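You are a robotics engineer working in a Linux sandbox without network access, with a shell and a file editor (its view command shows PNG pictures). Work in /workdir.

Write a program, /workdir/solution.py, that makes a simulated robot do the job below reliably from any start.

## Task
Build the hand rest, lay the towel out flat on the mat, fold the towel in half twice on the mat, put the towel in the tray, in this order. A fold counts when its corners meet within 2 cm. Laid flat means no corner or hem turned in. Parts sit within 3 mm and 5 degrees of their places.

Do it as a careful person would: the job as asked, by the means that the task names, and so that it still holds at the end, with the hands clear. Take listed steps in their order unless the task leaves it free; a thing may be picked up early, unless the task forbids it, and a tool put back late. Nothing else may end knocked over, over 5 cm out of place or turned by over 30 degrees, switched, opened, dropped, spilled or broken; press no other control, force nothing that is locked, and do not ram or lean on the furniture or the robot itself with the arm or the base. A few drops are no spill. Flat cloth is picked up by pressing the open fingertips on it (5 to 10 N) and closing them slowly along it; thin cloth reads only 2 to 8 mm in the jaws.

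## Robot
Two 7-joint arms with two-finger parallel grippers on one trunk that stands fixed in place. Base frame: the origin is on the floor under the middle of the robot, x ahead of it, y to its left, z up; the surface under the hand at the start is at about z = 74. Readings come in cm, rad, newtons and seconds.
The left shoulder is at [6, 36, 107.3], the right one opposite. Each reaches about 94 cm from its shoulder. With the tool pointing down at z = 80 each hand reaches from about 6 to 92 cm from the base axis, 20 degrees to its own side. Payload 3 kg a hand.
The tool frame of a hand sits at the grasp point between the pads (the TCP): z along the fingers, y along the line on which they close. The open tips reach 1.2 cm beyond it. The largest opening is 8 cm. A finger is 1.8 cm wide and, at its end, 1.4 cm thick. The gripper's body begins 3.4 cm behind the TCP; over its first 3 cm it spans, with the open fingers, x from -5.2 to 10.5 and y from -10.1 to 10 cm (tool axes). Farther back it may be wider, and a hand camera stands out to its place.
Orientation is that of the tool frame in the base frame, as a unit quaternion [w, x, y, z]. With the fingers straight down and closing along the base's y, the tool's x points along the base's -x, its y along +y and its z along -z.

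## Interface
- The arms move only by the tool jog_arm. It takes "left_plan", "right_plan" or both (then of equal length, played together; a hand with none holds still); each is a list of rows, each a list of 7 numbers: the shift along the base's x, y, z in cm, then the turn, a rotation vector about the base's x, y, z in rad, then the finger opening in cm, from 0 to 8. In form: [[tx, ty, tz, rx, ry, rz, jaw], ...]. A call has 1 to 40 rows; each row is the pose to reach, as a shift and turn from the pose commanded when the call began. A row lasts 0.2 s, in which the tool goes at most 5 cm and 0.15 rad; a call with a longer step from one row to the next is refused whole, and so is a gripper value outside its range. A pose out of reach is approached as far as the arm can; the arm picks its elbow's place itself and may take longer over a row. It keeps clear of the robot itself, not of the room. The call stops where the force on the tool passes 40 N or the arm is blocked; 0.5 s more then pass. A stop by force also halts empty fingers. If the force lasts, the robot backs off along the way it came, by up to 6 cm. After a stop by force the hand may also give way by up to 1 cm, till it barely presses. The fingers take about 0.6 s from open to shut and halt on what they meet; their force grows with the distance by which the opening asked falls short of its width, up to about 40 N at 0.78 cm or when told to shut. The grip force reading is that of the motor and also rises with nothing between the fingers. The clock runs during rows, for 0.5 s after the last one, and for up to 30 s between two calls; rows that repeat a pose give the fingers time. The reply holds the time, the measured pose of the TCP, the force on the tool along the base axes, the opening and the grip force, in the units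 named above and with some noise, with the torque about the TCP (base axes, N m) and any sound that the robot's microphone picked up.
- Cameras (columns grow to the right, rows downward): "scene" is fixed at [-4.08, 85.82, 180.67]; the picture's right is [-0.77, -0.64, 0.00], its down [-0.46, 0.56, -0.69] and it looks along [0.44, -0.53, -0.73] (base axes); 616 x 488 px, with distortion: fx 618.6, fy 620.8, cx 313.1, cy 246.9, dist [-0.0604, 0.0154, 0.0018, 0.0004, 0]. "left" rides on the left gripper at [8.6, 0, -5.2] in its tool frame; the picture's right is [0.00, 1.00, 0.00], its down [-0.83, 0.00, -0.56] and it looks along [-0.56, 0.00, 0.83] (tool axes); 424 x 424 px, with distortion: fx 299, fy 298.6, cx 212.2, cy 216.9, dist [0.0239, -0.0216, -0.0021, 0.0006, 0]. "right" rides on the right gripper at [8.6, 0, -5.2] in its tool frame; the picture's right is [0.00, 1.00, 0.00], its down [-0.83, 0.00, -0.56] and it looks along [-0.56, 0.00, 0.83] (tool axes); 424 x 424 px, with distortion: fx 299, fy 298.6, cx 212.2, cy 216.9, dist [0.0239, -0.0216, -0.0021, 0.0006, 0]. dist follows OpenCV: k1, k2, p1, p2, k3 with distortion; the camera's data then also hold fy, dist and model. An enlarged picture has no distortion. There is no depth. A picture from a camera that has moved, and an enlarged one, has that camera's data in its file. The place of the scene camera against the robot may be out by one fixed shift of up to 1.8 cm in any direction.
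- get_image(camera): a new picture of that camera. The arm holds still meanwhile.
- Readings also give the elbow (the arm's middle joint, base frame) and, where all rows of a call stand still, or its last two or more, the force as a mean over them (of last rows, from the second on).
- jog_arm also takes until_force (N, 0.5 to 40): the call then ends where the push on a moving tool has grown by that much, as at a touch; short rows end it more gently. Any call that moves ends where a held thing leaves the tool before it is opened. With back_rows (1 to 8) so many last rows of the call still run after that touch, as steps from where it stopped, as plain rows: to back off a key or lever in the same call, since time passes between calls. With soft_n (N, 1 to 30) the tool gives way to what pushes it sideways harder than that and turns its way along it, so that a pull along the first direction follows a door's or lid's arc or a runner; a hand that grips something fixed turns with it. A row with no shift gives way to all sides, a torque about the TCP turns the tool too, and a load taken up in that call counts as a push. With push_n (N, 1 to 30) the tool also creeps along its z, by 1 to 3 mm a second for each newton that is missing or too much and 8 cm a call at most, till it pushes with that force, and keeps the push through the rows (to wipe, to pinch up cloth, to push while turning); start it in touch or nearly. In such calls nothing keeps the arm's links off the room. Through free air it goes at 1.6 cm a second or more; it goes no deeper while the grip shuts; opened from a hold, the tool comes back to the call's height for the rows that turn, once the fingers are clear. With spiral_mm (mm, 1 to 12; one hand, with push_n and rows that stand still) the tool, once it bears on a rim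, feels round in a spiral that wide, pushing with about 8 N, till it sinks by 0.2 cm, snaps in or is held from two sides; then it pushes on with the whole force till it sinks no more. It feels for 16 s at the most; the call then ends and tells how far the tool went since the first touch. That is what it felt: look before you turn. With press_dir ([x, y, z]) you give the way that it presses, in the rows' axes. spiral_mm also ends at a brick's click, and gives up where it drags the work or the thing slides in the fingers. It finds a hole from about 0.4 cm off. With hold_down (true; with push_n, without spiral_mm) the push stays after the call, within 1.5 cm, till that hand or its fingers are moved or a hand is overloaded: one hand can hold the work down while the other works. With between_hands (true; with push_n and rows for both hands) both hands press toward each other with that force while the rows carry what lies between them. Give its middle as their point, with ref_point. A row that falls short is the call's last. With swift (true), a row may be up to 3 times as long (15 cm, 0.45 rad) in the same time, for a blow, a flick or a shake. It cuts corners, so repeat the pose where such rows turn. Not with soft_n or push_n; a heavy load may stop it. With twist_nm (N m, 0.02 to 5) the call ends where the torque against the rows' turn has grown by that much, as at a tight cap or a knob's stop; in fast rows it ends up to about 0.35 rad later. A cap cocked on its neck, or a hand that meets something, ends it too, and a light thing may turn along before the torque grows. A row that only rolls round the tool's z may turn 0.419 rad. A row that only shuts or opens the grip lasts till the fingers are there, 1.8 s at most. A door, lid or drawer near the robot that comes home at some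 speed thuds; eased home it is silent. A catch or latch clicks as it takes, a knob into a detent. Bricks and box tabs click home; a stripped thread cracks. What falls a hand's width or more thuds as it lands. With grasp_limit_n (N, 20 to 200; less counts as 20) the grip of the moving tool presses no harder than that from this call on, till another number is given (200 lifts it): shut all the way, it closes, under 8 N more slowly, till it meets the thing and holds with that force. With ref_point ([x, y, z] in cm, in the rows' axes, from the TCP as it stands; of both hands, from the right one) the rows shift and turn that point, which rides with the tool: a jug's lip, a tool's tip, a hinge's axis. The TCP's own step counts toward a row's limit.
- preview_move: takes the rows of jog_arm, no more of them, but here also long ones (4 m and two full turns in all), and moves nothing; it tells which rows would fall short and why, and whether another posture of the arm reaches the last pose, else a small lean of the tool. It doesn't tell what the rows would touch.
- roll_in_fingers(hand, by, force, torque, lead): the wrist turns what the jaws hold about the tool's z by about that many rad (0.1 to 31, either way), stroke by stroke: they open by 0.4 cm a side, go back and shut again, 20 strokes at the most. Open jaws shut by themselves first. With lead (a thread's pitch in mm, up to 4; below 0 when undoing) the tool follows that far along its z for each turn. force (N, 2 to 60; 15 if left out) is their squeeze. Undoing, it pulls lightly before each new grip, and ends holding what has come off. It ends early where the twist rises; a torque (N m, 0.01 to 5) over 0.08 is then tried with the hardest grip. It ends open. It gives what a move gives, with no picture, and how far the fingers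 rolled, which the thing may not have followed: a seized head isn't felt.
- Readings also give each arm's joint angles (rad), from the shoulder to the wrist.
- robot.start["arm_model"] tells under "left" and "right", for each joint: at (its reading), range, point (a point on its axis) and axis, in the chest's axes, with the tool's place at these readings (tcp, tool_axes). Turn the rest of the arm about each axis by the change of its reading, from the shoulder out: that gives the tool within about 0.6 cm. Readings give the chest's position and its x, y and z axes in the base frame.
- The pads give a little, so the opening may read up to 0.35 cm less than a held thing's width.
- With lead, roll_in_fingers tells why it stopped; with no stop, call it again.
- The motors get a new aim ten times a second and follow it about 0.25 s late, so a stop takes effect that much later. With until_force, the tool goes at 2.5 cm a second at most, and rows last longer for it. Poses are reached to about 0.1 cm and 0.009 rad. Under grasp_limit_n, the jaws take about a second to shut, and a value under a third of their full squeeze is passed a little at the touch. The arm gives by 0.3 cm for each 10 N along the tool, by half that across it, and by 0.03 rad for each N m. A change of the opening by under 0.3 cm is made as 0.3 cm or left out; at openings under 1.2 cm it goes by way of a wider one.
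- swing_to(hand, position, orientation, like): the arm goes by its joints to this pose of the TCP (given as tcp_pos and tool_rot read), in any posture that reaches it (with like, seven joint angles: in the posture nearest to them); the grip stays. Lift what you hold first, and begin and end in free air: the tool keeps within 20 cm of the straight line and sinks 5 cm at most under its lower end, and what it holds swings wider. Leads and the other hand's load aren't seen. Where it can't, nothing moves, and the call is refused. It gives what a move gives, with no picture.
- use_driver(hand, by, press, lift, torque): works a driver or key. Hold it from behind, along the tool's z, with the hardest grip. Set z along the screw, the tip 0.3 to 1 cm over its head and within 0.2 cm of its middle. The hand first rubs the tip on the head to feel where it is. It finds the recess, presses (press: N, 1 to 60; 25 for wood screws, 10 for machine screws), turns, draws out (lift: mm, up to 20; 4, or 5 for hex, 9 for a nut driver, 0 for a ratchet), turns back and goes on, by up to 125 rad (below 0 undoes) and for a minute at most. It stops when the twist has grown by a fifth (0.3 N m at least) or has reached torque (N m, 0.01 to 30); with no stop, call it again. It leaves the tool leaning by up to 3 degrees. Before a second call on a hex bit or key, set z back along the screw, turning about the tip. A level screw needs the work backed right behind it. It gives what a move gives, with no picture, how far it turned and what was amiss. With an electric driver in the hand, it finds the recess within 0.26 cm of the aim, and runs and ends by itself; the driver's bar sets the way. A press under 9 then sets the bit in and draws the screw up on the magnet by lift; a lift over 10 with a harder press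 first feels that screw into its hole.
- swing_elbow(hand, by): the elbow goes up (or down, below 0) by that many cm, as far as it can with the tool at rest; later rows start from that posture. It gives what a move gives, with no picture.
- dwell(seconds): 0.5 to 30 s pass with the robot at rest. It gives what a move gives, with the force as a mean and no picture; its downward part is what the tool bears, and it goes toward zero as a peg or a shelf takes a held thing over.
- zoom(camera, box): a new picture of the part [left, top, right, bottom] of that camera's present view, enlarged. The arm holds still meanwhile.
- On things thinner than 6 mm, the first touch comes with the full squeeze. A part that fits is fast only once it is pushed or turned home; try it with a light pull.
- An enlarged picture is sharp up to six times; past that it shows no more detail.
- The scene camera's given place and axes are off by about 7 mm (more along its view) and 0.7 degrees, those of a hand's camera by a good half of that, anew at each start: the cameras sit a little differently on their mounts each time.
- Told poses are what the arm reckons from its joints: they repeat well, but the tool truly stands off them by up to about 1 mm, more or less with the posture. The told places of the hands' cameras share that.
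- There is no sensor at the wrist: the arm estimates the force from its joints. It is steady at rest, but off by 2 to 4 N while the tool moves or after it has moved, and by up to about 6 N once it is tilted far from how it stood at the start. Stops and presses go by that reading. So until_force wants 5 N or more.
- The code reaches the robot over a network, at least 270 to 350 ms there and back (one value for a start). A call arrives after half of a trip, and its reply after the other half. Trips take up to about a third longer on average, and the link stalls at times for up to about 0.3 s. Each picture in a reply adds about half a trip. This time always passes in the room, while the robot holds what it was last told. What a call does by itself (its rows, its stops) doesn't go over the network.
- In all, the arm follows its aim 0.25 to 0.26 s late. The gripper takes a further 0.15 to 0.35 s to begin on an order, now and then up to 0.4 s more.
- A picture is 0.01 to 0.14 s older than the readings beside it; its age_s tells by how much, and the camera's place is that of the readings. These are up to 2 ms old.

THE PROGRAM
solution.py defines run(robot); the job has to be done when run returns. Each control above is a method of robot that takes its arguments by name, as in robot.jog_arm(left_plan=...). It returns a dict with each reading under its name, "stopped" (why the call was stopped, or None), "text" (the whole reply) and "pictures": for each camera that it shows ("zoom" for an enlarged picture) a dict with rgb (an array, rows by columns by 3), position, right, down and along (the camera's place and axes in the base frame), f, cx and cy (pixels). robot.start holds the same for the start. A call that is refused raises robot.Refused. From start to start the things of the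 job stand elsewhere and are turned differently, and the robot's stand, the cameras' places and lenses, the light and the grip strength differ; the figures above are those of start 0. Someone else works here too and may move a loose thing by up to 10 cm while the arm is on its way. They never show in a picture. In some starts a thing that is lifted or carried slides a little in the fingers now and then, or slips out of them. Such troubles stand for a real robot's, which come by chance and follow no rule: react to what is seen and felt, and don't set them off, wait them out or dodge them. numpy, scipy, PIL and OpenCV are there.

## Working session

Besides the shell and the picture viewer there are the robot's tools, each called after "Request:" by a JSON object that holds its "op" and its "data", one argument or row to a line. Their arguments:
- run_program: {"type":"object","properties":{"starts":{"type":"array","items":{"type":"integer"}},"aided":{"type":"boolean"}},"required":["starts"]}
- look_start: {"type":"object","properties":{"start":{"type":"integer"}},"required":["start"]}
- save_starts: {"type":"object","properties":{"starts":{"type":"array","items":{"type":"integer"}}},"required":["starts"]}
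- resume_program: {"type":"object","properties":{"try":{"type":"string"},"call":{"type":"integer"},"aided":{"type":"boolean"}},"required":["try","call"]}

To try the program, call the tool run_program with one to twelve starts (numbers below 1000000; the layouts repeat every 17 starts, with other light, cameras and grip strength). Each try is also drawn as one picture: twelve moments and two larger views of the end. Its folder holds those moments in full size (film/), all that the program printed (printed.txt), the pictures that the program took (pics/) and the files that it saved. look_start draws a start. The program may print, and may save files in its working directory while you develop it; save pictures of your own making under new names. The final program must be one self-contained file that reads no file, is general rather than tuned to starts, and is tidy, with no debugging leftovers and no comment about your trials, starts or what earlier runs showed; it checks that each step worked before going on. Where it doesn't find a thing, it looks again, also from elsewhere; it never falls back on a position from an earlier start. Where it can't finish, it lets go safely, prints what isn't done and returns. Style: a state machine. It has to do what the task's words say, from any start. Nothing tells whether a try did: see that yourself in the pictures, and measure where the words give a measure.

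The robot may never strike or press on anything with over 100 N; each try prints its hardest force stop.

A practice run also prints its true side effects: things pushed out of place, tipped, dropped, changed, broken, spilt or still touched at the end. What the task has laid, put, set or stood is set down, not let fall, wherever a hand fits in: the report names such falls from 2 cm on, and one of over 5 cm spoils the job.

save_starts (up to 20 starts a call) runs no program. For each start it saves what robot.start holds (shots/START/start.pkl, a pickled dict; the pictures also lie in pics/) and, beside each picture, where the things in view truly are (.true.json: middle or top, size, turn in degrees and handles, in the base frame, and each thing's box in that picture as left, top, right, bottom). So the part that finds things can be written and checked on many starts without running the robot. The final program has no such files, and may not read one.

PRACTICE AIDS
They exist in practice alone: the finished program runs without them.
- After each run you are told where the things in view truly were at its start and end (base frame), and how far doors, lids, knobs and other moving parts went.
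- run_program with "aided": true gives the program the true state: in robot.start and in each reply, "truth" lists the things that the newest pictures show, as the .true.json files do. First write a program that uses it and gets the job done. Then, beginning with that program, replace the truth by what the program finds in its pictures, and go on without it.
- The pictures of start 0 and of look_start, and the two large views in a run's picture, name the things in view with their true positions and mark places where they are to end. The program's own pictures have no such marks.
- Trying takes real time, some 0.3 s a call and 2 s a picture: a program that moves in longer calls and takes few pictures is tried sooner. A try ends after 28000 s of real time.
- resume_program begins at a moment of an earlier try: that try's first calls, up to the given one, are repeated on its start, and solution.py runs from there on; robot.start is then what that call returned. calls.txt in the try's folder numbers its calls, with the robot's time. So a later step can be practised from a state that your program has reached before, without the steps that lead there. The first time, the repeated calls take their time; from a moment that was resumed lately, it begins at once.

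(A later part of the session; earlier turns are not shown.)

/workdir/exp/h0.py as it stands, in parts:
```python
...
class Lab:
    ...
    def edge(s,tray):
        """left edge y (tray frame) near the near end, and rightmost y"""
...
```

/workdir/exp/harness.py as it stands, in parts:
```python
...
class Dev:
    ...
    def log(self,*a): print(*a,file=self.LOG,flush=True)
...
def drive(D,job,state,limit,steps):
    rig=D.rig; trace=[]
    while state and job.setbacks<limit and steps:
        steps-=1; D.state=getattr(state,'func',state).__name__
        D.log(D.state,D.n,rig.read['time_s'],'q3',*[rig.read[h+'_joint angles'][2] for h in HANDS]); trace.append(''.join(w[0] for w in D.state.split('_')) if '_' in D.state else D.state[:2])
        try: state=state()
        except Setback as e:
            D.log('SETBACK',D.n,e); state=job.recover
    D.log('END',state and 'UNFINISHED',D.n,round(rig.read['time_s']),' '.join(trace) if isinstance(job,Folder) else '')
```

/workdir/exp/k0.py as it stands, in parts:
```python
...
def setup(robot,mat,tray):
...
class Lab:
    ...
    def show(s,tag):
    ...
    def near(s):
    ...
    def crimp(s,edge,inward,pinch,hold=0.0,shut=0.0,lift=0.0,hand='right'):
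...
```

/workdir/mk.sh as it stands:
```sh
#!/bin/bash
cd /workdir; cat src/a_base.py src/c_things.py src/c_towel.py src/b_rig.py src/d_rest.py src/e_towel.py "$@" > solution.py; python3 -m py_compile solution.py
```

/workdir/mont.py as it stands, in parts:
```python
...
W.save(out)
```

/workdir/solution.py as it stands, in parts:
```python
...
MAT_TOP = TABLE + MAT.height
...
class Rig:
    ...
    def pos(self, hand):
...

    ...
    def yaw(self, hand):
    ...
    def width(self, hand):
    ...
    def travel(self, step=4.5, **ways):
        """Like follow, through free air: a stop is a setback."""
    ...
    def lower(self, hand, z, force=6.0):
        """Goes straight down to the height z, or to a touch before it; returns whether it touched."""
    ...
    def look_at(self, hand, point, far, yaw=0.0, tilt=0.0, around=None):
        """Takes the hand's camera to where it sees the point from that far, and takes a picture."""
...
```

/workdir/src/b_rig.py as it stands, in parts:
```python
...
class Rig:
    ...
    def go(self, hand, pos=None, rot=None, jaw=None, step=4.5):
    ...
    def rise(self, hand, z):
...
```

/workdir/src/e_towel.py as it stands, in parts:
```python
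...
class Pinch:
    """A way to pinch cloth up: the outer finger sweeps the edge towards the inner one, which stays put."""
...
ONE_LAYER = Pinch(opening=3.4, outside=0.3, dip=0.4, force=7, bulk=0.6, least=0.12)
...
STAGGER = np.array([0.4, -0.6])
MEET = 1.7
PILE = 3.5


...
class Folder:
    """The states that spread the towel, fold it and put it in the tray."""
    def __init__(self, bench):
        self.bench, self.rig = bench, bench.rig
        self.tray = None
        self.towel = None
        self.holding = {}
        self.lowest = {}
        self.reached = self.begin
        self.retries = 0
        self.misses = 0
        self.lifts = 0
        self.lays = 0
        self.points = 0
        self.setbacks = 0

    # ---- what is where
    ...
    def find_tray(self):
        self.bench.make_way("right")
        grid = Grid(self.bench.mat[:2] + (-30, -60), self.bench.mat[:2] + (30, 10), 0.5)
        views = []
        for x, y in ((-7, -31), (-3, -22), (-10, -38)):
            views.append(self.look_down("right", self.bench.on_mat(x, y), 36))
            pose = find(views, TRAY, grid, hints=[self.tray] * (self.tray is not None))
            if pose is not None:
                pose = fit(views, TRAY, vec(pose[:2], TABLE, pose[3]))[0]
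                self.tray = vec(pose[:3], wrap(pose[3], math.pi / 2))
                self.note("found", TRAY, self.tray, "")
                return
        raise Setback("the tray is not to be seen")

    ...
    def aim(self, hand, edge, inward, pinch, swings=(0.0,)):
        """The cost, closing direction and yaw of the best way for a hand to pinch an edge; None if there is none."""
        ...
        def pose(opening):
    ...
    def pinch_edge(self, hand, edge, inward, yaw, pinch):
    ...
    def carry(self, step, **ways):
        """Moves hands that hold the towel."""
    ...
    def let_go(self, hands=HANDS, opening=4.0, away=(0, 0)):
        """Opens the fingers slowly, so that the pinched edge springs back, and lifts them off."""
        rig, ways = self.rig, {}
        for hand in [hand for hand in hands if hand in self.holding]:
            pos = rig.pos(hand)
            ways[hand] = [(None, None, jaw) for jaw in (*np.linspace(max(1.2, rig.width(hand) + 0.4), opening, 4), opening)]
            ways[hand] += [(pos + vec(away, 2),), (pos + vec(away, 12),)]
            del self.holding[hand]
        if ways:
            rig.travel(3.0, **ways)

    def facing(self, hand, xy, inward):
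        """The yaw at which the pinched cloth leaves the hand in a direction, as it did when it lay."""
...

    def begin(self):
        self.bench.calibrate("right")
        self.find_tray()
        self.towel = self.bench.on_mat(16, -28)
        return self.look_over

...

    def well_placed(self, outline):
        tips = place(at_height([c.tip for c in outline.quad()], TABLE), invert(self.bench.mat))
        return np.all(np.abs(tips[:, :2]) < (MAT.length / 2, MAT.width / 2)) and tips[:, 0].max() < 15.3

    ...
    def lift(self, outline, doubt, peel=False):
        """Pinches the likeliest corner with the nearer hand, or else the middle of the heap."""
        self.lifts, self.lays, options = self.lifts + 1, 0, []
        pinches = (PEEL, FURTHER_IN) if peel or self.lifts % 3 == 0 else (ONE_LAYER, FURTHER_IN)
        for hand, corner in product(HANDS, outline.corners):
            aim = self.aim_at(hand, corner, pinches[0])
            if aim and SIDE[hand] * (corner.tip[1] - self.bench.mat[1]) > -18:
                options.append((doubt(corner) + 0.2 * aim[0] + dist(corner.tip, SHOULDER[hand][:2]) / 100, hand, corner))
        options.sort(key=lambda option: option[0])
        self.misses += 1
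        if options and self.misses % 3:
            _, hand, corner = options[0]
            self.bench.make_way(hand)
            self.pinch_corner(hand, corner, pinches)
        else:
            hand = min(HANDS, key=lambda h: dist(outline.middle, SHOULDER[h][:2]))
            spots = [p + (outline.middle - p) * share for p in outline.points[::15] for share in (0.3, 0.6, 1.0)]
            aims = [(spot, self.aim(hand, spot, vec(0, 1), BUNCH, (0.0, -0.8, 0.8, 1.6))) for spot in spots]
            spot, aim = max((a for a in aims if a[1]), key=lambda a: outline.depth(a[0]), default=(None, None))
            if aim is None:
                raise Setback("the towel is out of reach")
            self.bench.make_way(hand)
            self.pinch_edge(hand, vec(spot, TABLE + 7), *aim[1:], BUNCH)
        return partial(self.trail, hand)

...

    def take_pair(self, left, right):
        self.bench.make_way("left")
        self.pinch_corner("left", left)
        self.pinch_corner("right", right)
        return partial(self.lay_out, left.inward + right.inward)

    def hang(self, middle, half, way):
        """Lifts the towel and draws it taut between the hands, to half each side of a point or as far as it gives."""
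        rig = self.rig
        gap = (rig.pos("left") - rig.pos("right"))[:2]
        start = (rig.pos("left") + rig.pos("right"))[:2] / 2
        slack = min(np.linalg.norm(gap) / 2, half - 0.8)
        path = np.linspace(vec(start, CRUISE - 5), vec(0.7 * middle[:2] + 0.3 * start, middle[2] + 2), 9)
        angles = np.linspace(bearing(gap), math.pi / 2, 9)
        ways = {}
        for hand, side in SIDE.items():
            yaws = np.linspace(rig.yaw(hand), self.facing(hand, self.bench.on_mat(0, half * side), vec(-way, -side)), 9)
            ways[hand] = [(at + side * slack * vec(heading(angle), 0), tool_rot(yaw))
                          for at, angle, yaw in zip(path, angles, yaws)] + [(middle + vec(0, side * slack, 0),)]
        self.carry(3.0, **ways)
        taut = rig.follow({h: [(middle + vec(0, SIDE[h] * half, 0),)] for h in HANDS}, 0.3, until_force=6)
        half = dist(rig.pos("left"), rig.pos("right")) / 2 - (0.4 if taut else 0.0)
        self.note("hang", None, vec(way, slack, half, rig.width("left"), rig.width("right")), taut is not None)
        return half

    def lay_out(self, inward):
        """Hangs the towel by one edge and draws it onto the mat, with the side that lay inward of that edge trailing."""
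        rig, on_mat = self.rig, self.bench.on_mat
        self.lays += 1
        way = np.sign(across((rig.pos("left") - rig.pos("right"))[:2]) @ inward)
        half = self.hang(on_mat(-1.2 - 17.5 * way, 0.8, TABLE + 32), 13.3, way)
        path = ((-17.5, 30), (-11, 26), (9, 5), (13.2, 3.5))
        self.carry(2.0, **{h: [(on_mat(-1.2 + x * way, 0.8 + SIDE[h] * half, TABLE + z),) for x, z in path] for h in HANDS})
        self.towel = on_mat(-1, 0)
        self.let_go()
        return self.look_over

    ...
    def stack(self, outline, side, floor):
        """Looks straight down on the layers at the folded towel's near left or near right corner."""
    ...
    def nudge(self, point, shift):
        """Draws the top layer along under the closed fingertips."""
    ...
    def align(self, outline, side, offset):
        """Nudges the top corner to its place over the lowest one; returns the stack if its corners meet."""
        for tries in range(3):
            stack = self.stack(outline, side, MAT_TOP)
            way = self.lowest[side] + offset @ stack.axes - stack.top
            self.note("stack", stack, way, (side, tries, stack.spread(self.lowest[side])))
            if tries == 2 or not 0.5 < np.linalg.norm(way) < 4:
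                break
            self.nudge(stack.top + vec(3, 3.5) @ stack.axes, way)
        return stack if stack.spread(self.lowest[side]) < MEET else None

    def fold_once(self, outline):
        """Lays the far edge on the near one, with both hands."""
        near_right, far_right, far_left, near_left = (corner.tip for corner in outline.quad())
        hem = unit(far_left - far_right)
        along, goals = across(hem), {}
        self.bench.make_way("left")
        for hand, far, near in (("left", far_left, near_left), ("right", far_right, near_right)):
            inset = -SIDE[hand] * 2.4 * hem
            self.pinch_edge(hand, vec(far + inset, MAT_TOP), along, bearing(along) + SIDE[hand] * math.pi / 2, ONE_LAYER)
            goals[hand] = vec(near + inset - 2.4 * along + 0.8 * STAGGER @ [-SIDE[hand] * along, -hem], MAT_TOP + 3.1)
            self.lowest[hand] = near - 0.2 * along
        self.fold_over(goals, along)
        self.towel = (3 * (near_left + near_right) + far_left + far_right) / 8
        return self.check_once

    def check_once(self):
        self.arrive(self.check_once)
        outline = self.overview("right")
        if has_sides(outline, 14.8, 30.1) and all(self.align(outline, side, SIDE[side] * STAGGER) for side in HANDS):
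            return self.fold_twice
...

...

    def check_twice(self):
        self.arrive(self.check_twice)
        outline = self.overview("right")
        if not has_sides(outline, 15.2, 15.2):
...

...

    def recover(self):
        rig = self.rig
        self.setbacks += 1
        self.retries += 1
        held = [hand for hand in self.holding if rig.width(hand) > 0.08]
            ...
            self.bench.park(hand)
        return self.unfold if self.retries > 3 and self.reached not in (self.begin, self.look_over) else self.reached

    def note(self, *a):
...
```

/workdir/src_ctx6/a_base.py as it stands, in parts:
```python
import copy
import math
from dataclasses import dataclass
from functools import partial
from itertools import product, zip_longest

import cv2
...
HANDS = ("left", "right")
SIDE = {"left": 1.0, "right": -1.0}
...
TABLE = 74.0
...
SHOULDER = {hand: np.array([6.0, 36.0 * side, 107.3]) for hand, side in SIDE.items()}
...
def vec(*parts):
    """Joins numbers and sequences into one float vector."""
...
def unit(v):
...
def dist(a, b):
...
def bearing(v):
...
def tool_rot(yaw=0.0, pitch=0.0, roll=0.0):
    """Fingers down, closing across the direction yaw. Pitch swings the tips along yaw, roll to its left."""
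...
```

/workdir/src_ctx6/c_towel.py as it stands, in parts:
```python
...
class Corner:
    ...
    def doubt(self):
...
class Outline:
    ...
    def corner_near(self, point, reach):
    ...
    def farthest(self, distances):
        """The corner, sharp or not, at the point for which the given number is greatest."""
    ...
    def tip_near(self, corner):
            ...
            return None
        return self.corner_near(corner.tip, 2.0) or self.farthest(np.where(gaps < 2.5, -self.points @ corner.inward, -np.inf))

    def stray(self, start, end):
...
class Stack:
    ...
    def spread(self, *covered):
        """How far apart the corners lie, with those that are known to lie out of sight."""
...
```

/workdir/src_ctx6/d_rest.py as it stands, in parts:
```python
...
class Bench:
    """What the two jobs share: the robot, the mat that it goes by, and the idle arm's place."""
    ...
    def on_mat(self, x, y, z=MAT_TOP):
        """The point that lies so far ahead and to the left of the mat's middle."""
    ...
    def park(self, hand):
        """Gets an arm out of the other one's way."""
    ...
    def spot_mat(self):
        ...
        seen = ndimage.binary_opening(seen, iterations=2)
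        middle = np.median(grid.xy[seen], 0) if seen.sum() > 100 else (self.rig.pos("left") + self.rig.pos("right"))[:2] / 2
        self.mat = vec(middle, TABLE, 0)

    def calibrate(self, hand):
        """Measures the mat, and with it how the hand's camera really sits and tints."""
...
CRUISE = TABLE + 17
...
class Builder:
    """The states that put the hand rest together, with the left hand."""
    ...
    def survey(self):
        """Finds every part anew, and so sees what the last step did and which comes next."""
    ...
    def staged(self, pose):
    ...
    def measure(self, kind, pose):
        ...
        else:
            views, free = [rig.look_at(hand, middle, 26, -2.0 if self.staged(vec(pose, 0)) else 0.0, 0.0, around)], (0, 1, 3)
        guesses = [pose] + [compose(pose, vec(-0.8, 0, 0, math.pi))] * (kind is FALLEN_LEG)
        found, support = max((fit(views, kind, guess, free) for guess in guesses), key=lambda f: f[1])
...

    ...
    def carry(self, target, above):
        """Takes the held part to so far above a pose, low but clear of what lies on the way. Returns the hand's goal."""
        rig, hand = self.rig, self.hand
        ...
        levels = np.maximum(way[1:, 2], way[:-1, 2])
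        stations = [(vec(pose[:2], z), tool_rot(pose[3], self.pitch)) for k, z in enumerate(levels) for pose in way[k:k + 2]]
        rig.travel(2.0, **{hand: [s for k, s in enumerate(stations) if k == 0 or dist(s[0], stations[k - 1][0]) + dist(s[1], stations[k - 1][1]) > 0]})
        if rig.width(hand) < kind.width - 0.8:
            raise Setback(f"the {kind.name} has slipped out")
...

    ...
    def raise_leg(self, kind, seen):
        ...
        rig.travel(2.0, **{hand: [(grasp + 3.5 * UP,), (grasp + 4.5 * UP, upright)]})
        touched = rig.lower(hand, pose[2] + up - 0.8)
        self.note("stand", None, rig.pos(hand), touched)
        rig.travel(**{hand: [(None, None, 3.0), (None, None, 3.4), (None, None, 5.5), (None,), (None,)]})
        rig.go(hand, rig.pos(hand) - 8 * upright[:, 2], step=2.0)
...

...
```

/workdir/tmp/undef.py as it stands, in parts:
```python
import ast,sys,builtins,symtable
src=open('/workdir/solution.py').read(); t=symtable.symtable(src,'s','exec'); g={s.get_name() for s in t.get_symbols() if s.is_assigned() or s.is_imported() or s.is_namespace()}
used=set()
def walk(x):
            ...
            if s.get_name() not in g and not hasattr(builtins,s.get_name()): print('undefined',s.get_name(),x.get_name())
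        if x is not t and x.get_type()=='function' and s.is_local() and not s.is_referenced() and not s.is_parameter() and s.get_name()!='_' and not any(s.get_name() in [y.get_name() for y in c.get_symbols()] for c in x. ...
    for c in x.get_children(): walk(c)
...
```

Request:
{"op": "resume_program", "data": {
  "try": "045_start22",
  "call": 433,
  "aided": true
}}

```text
start 22: the program ran to its end; ended at 1146 s after 28 calls; force stops 0; side effects: none; picture: runs/046_start22/film.png
truly, at the start (base frame, cm): hand rest foot middle [64.3, 38.1, 75.4], turned 89.0 degrees; hand rest leg middle [40.8, 46.3, 77.1], turned -41.0 degrees; hand rest leg middle [34.9, 48.2, 77.1], turned 3.0 degrees; hand rest cradle middle [44.1, 31.7, 75.4], turned 111.0 degrees; hand rest cushion middle [55.1, 40.6, 75.5], turned -87.0 degrees; towel middle [74.0, -23.3, 75.8], its own corners [[65.6, -32.3, 77.4], [71.8, -21.5, 74.2], [67.5, -9.2, 74.6], [88.3, -25.0, 74.6]], 40% lying open; mat top [53.5, 7.4, 74.2], turned 90.0 degrees; tray top [49.7, -24.4, 74.4], turned -94.0 degrees; tray middle [49.7, -24.4, 75.1], turned -94.0 degrees; hand rest leaflet middle [85.8, 17.6, 87.3], turned -87.0 degrees
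truly, at the end (base frame, cm): hand rest foot middle [62.5, 45.3, 75.4], turned 19.0 degrees; hand rest leg middle [56.1, 43.1, 78.5], turned -109.0 degrees; hand rest leg middle [69.0, 47.5, 78.5], turned -63.0 degrees; hand rest cradle middle [62.5, 45.4, 81.7], turned 19.0 degrees; hand rest cushion middle [62.6, 45.4, 83.7], turned -161.0 degrees; towel middle [44.5, 15.5, 75.5], its own corners [[37.8, 21.4, 75.9], [39.0, 19.9, 76.4], [37.2, 22.4, 74.6], [37.9, 22.2, 75.2]], 27% lying open; mat top [53.5, 7.4, 74.2], turned 90.0 degrees; tray top [49.7, -24.4, 74.4], turned -94.0 degrees
truly, parts that move: light switch rocker turns from -7 (shut) to 7 (open) degrees: 7 at the start, 7 to 7 on the way, 7 at the end
start (0.3 0.6 0.6) (-0.2 0.6 1.2) (0.2 -0.8 2.7) z0 74.5 max3 2.8
diag (0.34, 40.9) (0.7 -0.2 0.6) (0.2 -0.2 1.2) (0.9 -1.6 1.8) z0 74.5 max3 2.6
diag hold (0.49, 21.4) (0.7 -0.2 0.6) (0.6 -1.0 1.3) (1.8 -2.5 1.8) z0 74.6 max3 3.6
```

```bash
cd /workdir && ls runs/046_start22/pics | tr '\n' ' '; python3 mont.py tmp/a.png 3 520 $(ls runs/046_start22/pics/*zoom*.png | tail -3)
```

```text
490_zoom.json 490_zoom.png 491_right.json 491_right.png 492_right.json 492_right.png 495_zoom.json 495_zoom.png 503_right.json 503_right.png 507_zoom.json 507_zoom.png 515_right.json 515_right.png 520_zoom.json 520_zoom.png 
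```

View /workdir/tmp/a.png

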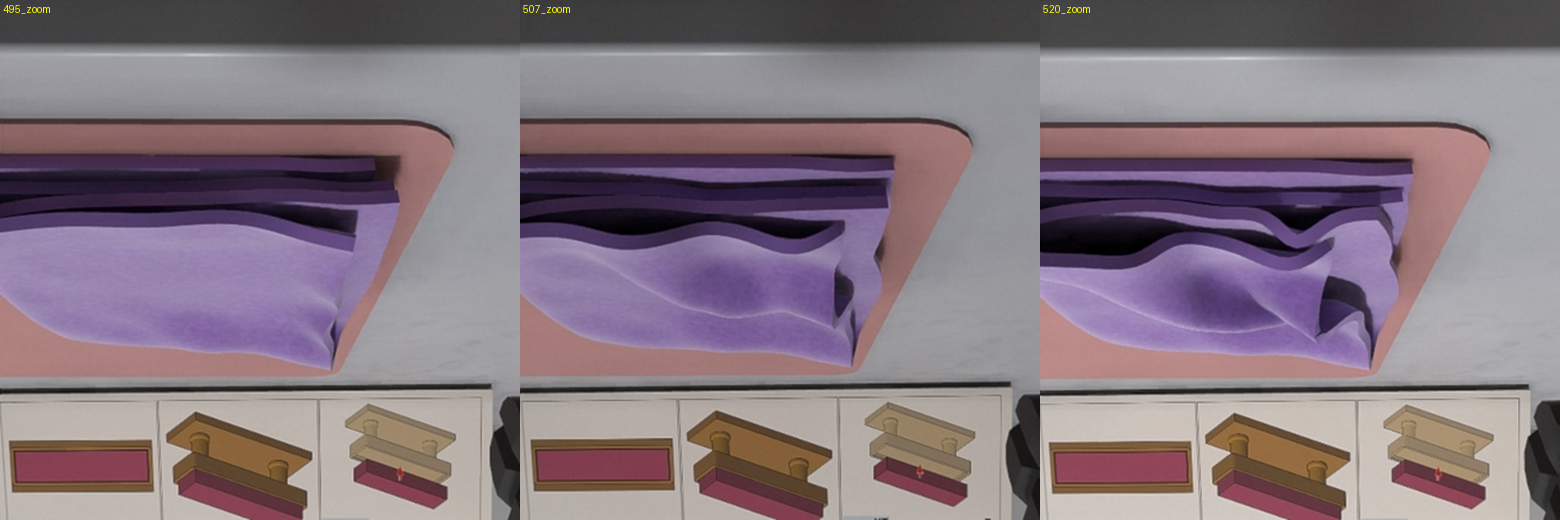

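```bash
cd /workdir && cat > exp/k1.py <<'E'
def run(robot):
    bench,rig,D,f=setup(robot,(53.5,7.4),(49.7,-24.4,-0.07)); L=Lab(D,f)
    w=L.crimp(L.C[3],unit(vec(1,-1)),Pinch(3.0,0.4,0.0,5,0.6,0.1),shut=1.2); L.show(f'diag {w}'); L.near()
    f.nudge(L.C[3,:2]+vec(3,-3.5),L.C[0,:2]+vec(0,0.15)-L.C[3,:2]); rig.rise('right',CRUISE); rig.go('right',jaw=8.0); L.show('nudged'); L.near()
E
./mk.sh exp/harness.py exp/k0.py exp/k1.py
```

```text
(no output)
```

Request:
{"op": "resume_program", "data": {
  "try": "045_start22",
  "call": 433,
  "aided": true
}}

```text
start 22: the program ran to its end; ended at 1114 s after 21 calls; force stops 0; side effects: none; picture: runs/047_start22/film.png
truly, at the start (base frame, cm): hand rest foot middle [64.3, 38.1, 75.4], turned 89.0 degrees; hand rest leg middle [40.8, 46.3, 77.1], turned -41.0 degrees; hand rest leg middle [34.9, 48.2, 77.1], turned 3.0 degrees; hand rest cradle middle [44.1, 31.7, 75.4], turned 111.0 degrees; hand rest cushion middle [55.1, 40.6, 75.5], turned -87.0 degrees; towel middle [74.0, -23.3, 75.8], its own corners [[65.6, -32.3, 77.4], [71.8, -21.5, 74.2], [67.5, -9.2, 74.6], [88.3, -25.0, 74.6]], 40% lying open; mat top [53.5, 7.4, 74.2], turned 90.0 degrees; tray top [49.7, -24.4, 74.4], turned -94.0 degrees; tray middle [49.7, -24.4, 75.1], turned -94.0 degrees; hand rest leaflet middle [85.8, 17.6, 87.3], turned -87.0 degrees
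truly, at the end (base frame, cm): hand rest foot middle [62.5, 45.3, 75.4], turned 19.0 degrees; hand rest leg middle [56.1, 43.1, 78.5], turned -109.0 degrees; hand rest leg middle [69.0, 47.5, 78.5], turned -63.0 degrees; hand rest cradle middle [62.5, 45.4, 81.7], turned 19.0 degrees; hand rest cushion middle [62.6, 45.4, 83.7], turned -161.0 degrees; towel middle [44.2, 15.9, 75.4], its own corners [[37.1, 23.5, 75.6], [37.3, 22.5, 77.5], [37.3, 22.4, 74.5], [37.7, 23.1, 75.0]], 28% lying open; mat top [53.5, 7.4, 74.2], turned 90.0 degrees; tray top [49.7, -24.4, 74.4], turned -94.0 degrees
start (0.3 0.6 0.6) (-0.2 0.6 1.2) (0.2 -0.8 2.7) z0 74.5 max3 2.8
diag (1.06, 0.0) (0.4 0.3 0.6) (0.0 0.3 1.2) (0.6 -1.1 2.9) z0 74.5 max3 3.2
nudged (0.4 0.7 0.5) (-0.2 1.1 1.1) (0.0 0.1 3.0) z0 74.5 max3 3.0
```

```bash
cd /workdir && cat > exp/k1.py <<'E'
def run(robot):
    bench,rig,D,f=setup(robot,(53.5,7.4),(49.7,-24.4,-0.07)); L=Lab(D,f)
    w=L.crimp(L.C[3],unit(vec(1,-1)),Pinch(3.0,0.4,0.0,5,0.6,0.1),shut=0.0); L.show(f'diag {w}'); L.near()
    f.nudge(L.C[3,:2]+vec(3,-3.5),L.C[0,:2]+vec(0,0.15)-L.C[3,:2]); rig.rise('right',CRUISE); rig.go('right',jaw=8.0); L.show('nudged'); L.near()
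E
./mk.sh exp/harness.py exp/k0.py exp/k1.py
```

```text
(no output)
```

Request:
{"op": "resume_program", "data": {
  "try": "045_start22",
  "call": 433,
  "aided": true
}}

```text
start 22: the program ran to its end; ended at 1116 s after 21 calls; force stops 0; side effects: none; picture: runs/048_start22/film.png
truly, at the start (base frame, cm): hand rest foot middle [64.3, 38.1, 75.4], turned 89.0 degrees; hand rest leg middle [40.8, 46.3, 77.1], turned -41.0 degrees; hand rest leg middle [34.9, 48.2, 77.1], turned 3.0 degrees; hand rest cradle middle [44.1, 31.7, 75.4], turned 111.0 degrees; hand rest cushion middle [55.1, 40.6, 75.5], turned -87.0 degrees; towel middle [74.0, -23.3, 75.8], its own corners [[65.6, -32.3, 77.4], [71.8, -21.5, 74.2], [67.5, -9.2, 74.6], [88.3, -25.0, 74.6]], 40% lying open; mat top [53.5, 7.4, 74.2], turned 90.0 degrees; tray top [49.7, -24.4, 74.4], turned -94.0 degrees; tray middle [49.7, -24.4, 75.1], turned -94.0 degrees; hand rest leaflet middle [85.8, 17.6, 87.3], turned -87.0 degrees
truly, at the end (base frame, cm): hand rest foot middle [62.5, 45.3, 75.4], turned 19.0 degrees; hand rest leg middle [56.1, 43.1, 78.5], turned -109.0 degrees; hand rest leg middle [69.0, 47.5, 78.5], turned -63.0 degrees; hand rest cradle middle [62.5, 45.4, 81.7], turned 19.0 degrees; hand rest cushion middle [62.6, 45.4, 83.7], turned -161.0 degrees; towel middle [44.1, 16.0, 75.4], its own corners [[36.8, 23.6, 75.6], [37.1, 22.3, 77.7], [37.3, 22.4, 74.5], [37.4, 23.1, 75.0]], 28% lying open; mat top [53.5, 7.4, 74.2], turned 90.0 degrees; tray top [49.7, -24.4, 74.4], turned -94.0 degrees
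start (0.3 0.6 0.6) (-0.2 0.6 1.2) (0.2 -0.8 2.7) z0 74.5 max3 2.8
diag (0.3, 19.8) (0.5 0.3 0.6) (0.1 0.2 1.1) (0.9 -1.3 2.8) z0 74.6 max3 3.2
nudged (0.1 0.7 0.5) (-0.5 1.2 1.1) (-0.2 -0.1 3.2) z0 74.5 max3 3.2
```

```bash
cd /workdir && python3 mont.py tmp/a.png 4 400 $(ls runs/047_start22/pics/*zoom*.png | tail -2) $(ls runs/048_start22/pics/*zoom*.png | tail -2)
```

```text
(no output)
```

View /workdir/tmp/a.png

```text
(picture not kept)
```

```bash
cd /workdir
python3 - <<'E'
p='src/e_towel.py'; s=open(p).read()
def rep(a,b):
    global s
    assert s.count(a)==1,(s.count(a),a); s=s.replace(a,b)
rep('''MEET = 1.7
PILE = 3.5
''','''# How far apart the corners may be seen to lie, with room for what is hidden, and how high four flat layers may pile.
MEET = 1.6
PILE = 3.5
''')
rep('''        """Nudges the top corner to its place over the lowest one; returns the stack if its corners meet."""''',
'''        """Nudges the top corner to its place over the lowest one; returns the stack if its corners then meet."""''')
rep("        return stack if stack.spread(self.lowest[side]) < MEET else None\n",
    "        return stack if stack.spread(self.lowest[side]) < MEET + 0.3 * np.linalg.norm(offset) else None\n")
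rep("        self.points = 0\n        self.setbacks = 0\n","        self.points = 0\n")
rep('''    def recover(self):
        rig = self.rig
        self.setbacks += 1
''','''    def recover(self):
        """Lays down what the hands hold, clears the view and goes back to the last check."""
        rig = self.rig
''')
rep('''        return self.unfold if self.retries > 3 and self.reached not in (self.begin, self.look_over) else self.reached
''','''        return self.unfold if self.retries > 3 and self.steps_done() else self.reached

    def steps_done(self):
        """How many of the towel's steps have passed their checks."""
        return {self.check_once: 1, self.check_twice: 2, self.check_stowed: 3}.get(self.reached, 0)
''')
rep('''            ways[hand] = [(None, None, jaw) for jaw in (*np.linspace(max(1.2, rig.width(hand) + 0.4), opening, 4), opening)]
''','''            jaws = np.linspace(max(1.2, rig.width(hand) + 0.4), opening, 4)
            ways[hand] = [(None, None, jaw) for jaw in (*jaws, opening)]
''')
rep('''                options.append((doubt(corner) + 0.2 * aim[0] + dist(corner.tip, SHOULDER[hand][:2]) / 100, hand, corner))
''','''                cost = doubt(corner) + 0.2 * aim[0] + dist(corner.tip, SHOULDER[hand][:2]) / 100
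                options.append((cost, hand, corner))
''')
rep('''            yaws = np.linspace(rig.yaw(hand), self.facing(hand, self.bench.on_mat(0, half * side), vec(-way, -side)), 9)
''','''            last = self.facing(hand, self.bench.on_mat(0, half * side), vec(-way, -side))
            yaws = np.linspace(rig.yaw(hand), last, 9)
''')
rep('''        """Hangs the towel by one edge and draws it onto the mat, with the side that lay inward of that edge trailing."""''',
'''        """Hangs the towel by one edge and draws it onto the mat, the same face up as before."""''')
rep('''        path = ((-17.5, 30), (-11, 26), (9, 5), (13.2, 3.5))
        self.carry(2.0, **{h: [(on_mat(-1.2 + x * way, 0.8 + SIDE[h] * half, TABLE + z),) for x, z in path] for h in HANDS})
''','''        path = [(-1.2 + x * way, TABLE + z) for x, z in ((-17.5, 30), (-11, 26), (9, 5), (13.2, 3.5))]
        self.carry(2.0, **{h: [(on_mat(x, 0.8 + SIDE[h] * half, z),) for x, z in path] for h in HANDS})
''')
rep('''            self.pinch_edge(hand, vec(far + inset, MAT_TOP), along, bearing(along) + SIDE[hand] * math.pi / 2, ONE_LAYER)
            goals[hand] = vec(near + inset - 2.4 * along + 0.8 * STAGGER @ [-SIDE[hand] * along, -hem], MAT_TOP + 3.1)
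''','''            yaw = bearing(along) + SIDE[hand] * math.pi / 2
            self.pinch_edge(hand, vec(far + inset, MAT_TOP), along, yaw, ONE_LAYER)
            goals[hand] = vec(near + inset - 2.4 * along + 0.8 * STAGGER @ [-SIDE[hand] * along, -hem], MAT_TOP + 3.1)
''')
rep('''    def begin(self):
        self.bench.calibrate("right")''','''    def begin(self):
        """Readies the right hand's camera, which does most of the looking from here on."""
        self.bench.calibrate("right")''')
rep('''    def well_placed(self, outline):
''','''    def well_placed(self, outline):
        """Whether the towel lies wholly on the mat, and far enough from the leaflet for the hands."""
''')
rep('''    def take_pair(self, left, right):
''','''    def take_pair(self, left, right):
        """Takes both ends of an edge."""
''')
rep('''    def check_once(self):
''','''    def check_once(self):
        """Both pairs of corners have to meet."""
''')
rep('''    def check_twice(self):
''','''    def check_twice(self):
        """All four corners have to meet, with nothing rolled up between the layers."""
''')
open(p,'w').write(s)

p='src/d_rest.py'; s=open(p).read()
rep('''        touched = rig.lower(hand, pose[2] + up - 0.8)
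        self.note("stand", None, rig.pos(hand), touched)
''','''        rig.lower(hand, pose[2] + up - 0.8)
''')
rep('''        middle = np.median(grid.xy[seen], 0) if seen.sum() > 100 else (self.rig.pos("left") + self.rig.pos("right"))[:2] / 2
        self.mat = vec(middle, TABLE, 0)
''','''        spots = grid.xy[seen] if seen.sum() > 100 else [self.rig.pos(hand)[:2] for hand in HANDS]
        self.mat = vec(np.median(spots, 0), TABLE, 0)
''')
rep('''            views, free = [rig.look_at(hand, middle, 26, -2.0 if self.staged(vec(pose, 0)) else 0.0, 0.0, around)], (0, 1, 3)
''','''            yaw = -2.0 if self.staged(vec(pose, 0)) else 0.0
            views, free = [rig.look_at(hand, middle, 26, yaw, 0.0, around)], (0, 1, 3)
''')
rep('''        """Takes the held part to so far above a pose, low but clear of what lies on the way. Returns the hand's goal."""''',
'''        """Takes the held part to so far above a pose, low but clear of all on the way; returns the hand's goal."""''')
rep('''        stations = [(vec(pose[:2], z), tool_rot(pose[3], self.pitch)) for k, z in enumerate(levels) for pose in way[k:k + 2]]
        rig.travel(2.0, **{hand: [s for k, s in enumerate(stations) if k == 0 or dist(s[0], stations[k - 1][0]) + dist(s[1], stations[k - 1][1]) > 0]})
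''','''        poses = groupby((x, y, z, yaw) for k, z in enumerate(levels) for x, y, _, yaw in way[k:k + 2])
        rig.travel(2.0, **{hand: [(vec(pose[:3]), tool_rot(pose[3], self.pitch)) for pose, _ in poses]})
''')
rep('''    def recover(self):
''','''    def recover(self):
        """Sets down what the hand holds and clears the view for a new survey."""
''')
open(p,'w').write(s)

p='src/c_towel.py'; s=open(p).read()
rep('''        return self.corner_near(corner.tip, 2.0) or self.farthest(np.where(gaps < 2.5, -self.points @ corner.inward, -np.inf))
''','''        outward = np.where(gaps < 2.5, -self.points @ corner.inward, -np.inf)
        return self.corner_near(corner.tip, 2.0) or self.farthest(outward)
''')
open(p,'w').write(s)

p='src/a_base.py'; s=open(p).read()
rep('''import copy
import math
from dataclasses import dataclass
from functools import partial
from itertools import product, zip_longest
''','''"""Builds the hand rest, lays the towel flat, folds it twice and puts it in the tray.

The program is a state machine. A state is a method of Builder or Folder that does one step and returns the next
state, or None when its job is done. A step that goes amiss raises Setback, which leads to the job's recover state.

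    Builder: begin > survey > stage, raise_leg, set_leg, set_cradle or set_cushion > survey > ...
    Folder:  begin > look_over > lift > trail > regrasp > lay_triangle > take_point > lay_out > look_over > ...
             look_over > take_pair > lay_out > look_over > ...
             look_over > fold_once > check_once > fold_twice > check_twice > stow > check_stowed
             a check that fails > unfold > lift > ...
"""

import copy
import math
from contextlib import suppress
from dataclasses import dataclass
from functools import partial
from itertools import groupby, product, zip_longest
''')
open(p,'w').write(s)

p='exp/harness.py'; s=open(p).read()
rep("    rig=D.rig; trace=[]\n    while state and job.setbacks<limit and steps:","    rig=D.rig; trace=[]; bad=0\n    while state and bad<limit and steps:")
rep("D.log('SETBACK',D.n,e); state=job.recover","D.log('SETBACK',D.n,e); state=job.recover; bad+=1")
open(p,'w').write(s)
E
cat > src/f_main.py <<'E'


# ---------------------------------------------------------------- the whole job

STEPS = ("build the hand rest", "lay the towel out flat", "fold it once", "fold it again", "put it in the tray")
# Besides a setback, what a picture that makes no sense may raise while it is measured.
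MISHAPS = (Setback, ArithmeticError, LookupError, ValueError)


def work(job, state, limit):
    """Runs a job through so many states at the most; returns whether it is done. If not, the job lets go."""
    for _ in range(limit):
        try:
            state = state()
        except MISHAPS as mishap:
            print(f"Looking again: {mishap}")
            state = job.recover
        if state is None:
            return True
    with suppress(*MISHAPS):
        job.recover()
    return False


def run(robot):
    bench = Bench(robot)
    builder, folder = Builder(bench), Folder(bench)
    if not work(builder, builder.begin, 80):
        undone = STEPS
    elif not work(folder, folder.begin, 200):
        undone = STEPS[1 + folder.steps_done():]
    else:
        undone = () if work(builder, builder.survey, 30) else STEPS[:1]
    for hand in HANDS if bench.mat_measured else ():
        with suppress(Setback):
            bench.park(hand)
    print(f"Not done: {', '.join(undone)}." if undone else "The job is done.")
E
cat > final.sh <<'E'
#!/bin/bash
cd /workdir; ./mk.sh src/f_main.py; python3 - <<'P'
import re
s=open('solution.py').read()
s=re.sub(r'\n    def note\(self, \*a\):\n        pass\n','',s)
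s=''.join(l for l in s.splitlines(True) if 'self.note(' not in l)
s=re.sub(r'\n{2,}(# -{60})',r'\n\n\n\1',s).rstrip()+'\n'
s=re.sub(r'        (\w+) = (.*)\n        return \1\n',r'        return \2\n',s)
open('solution.py','w').write(s)
for k,l in enumerate(s.splitlines(),1):
    if len(l)>120: print('long',k,len(l),l.strip()[:70])
P
python3 -m py_compile solution.py; python3 tmp/undef.py | grep -v "unused local"; wc -l solution.py; grep -nE "note|\bV\[|V\.get" solution.py
E
chmod +x final.sh; ./final.sh; cat tmp/undef.py | head -30; python3 -m pyflakes solution.py 2>&1 | head
```

```text
unused globals {'run'}
unused methods set()
1742 solution.py
import ast,sys,builtins,symtable
src=open('/workdir/solution.py').read(); t=symtable.symtable(src,'s','exec'); g={s.get_name() for s in t.get_symbols() if s.is_assigned() or s.is_imported() or s.is_namespace()}
used=set()
def walk(x):
    for s in x.get_symbols():
        if s.is_referenced() and (s.is_global() or x is t):
            used.add(s.get_name())
            if s.get_name() not in g and not hasattr(builtins,s.get_name()): print('undefined',s.get_name(),x.get_name())
        if x is not t and x.get_type()=='function' and s.is_local() and not s.is_referenced() and not s.is_parameter() and s.get_name()!='_' and not any(s.get_name() in [y.get_name() for y in c.get_symbols()] for c in x.get_children()): print('unused local',s.get_name(),x.get_name())
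    for c in x.get_children(): walk(c)
walk(t); print('unused globals',g-used)
tree=ast.parse(src); attrs={n.attr for n in ast.walk(tree) if isinstance(n,ast.Attribute) and isinstance(n.ctx,ast.Load)}
defs={f.name for c in tree.body if isinstance(c,ast.ClassDef) for f in c.body if isinstance(f,ast.FunctionDef)}
print('unused methods',defs-attrs-{'__init__'})
python3.13: No module named pyflakes
```

```bash
cd /workdir && ./final.sh && wc solution.py && sed -n 1,420p solution.py
```

```text
unused globals {'run'}
unused methods set()
1742 solution.py
```

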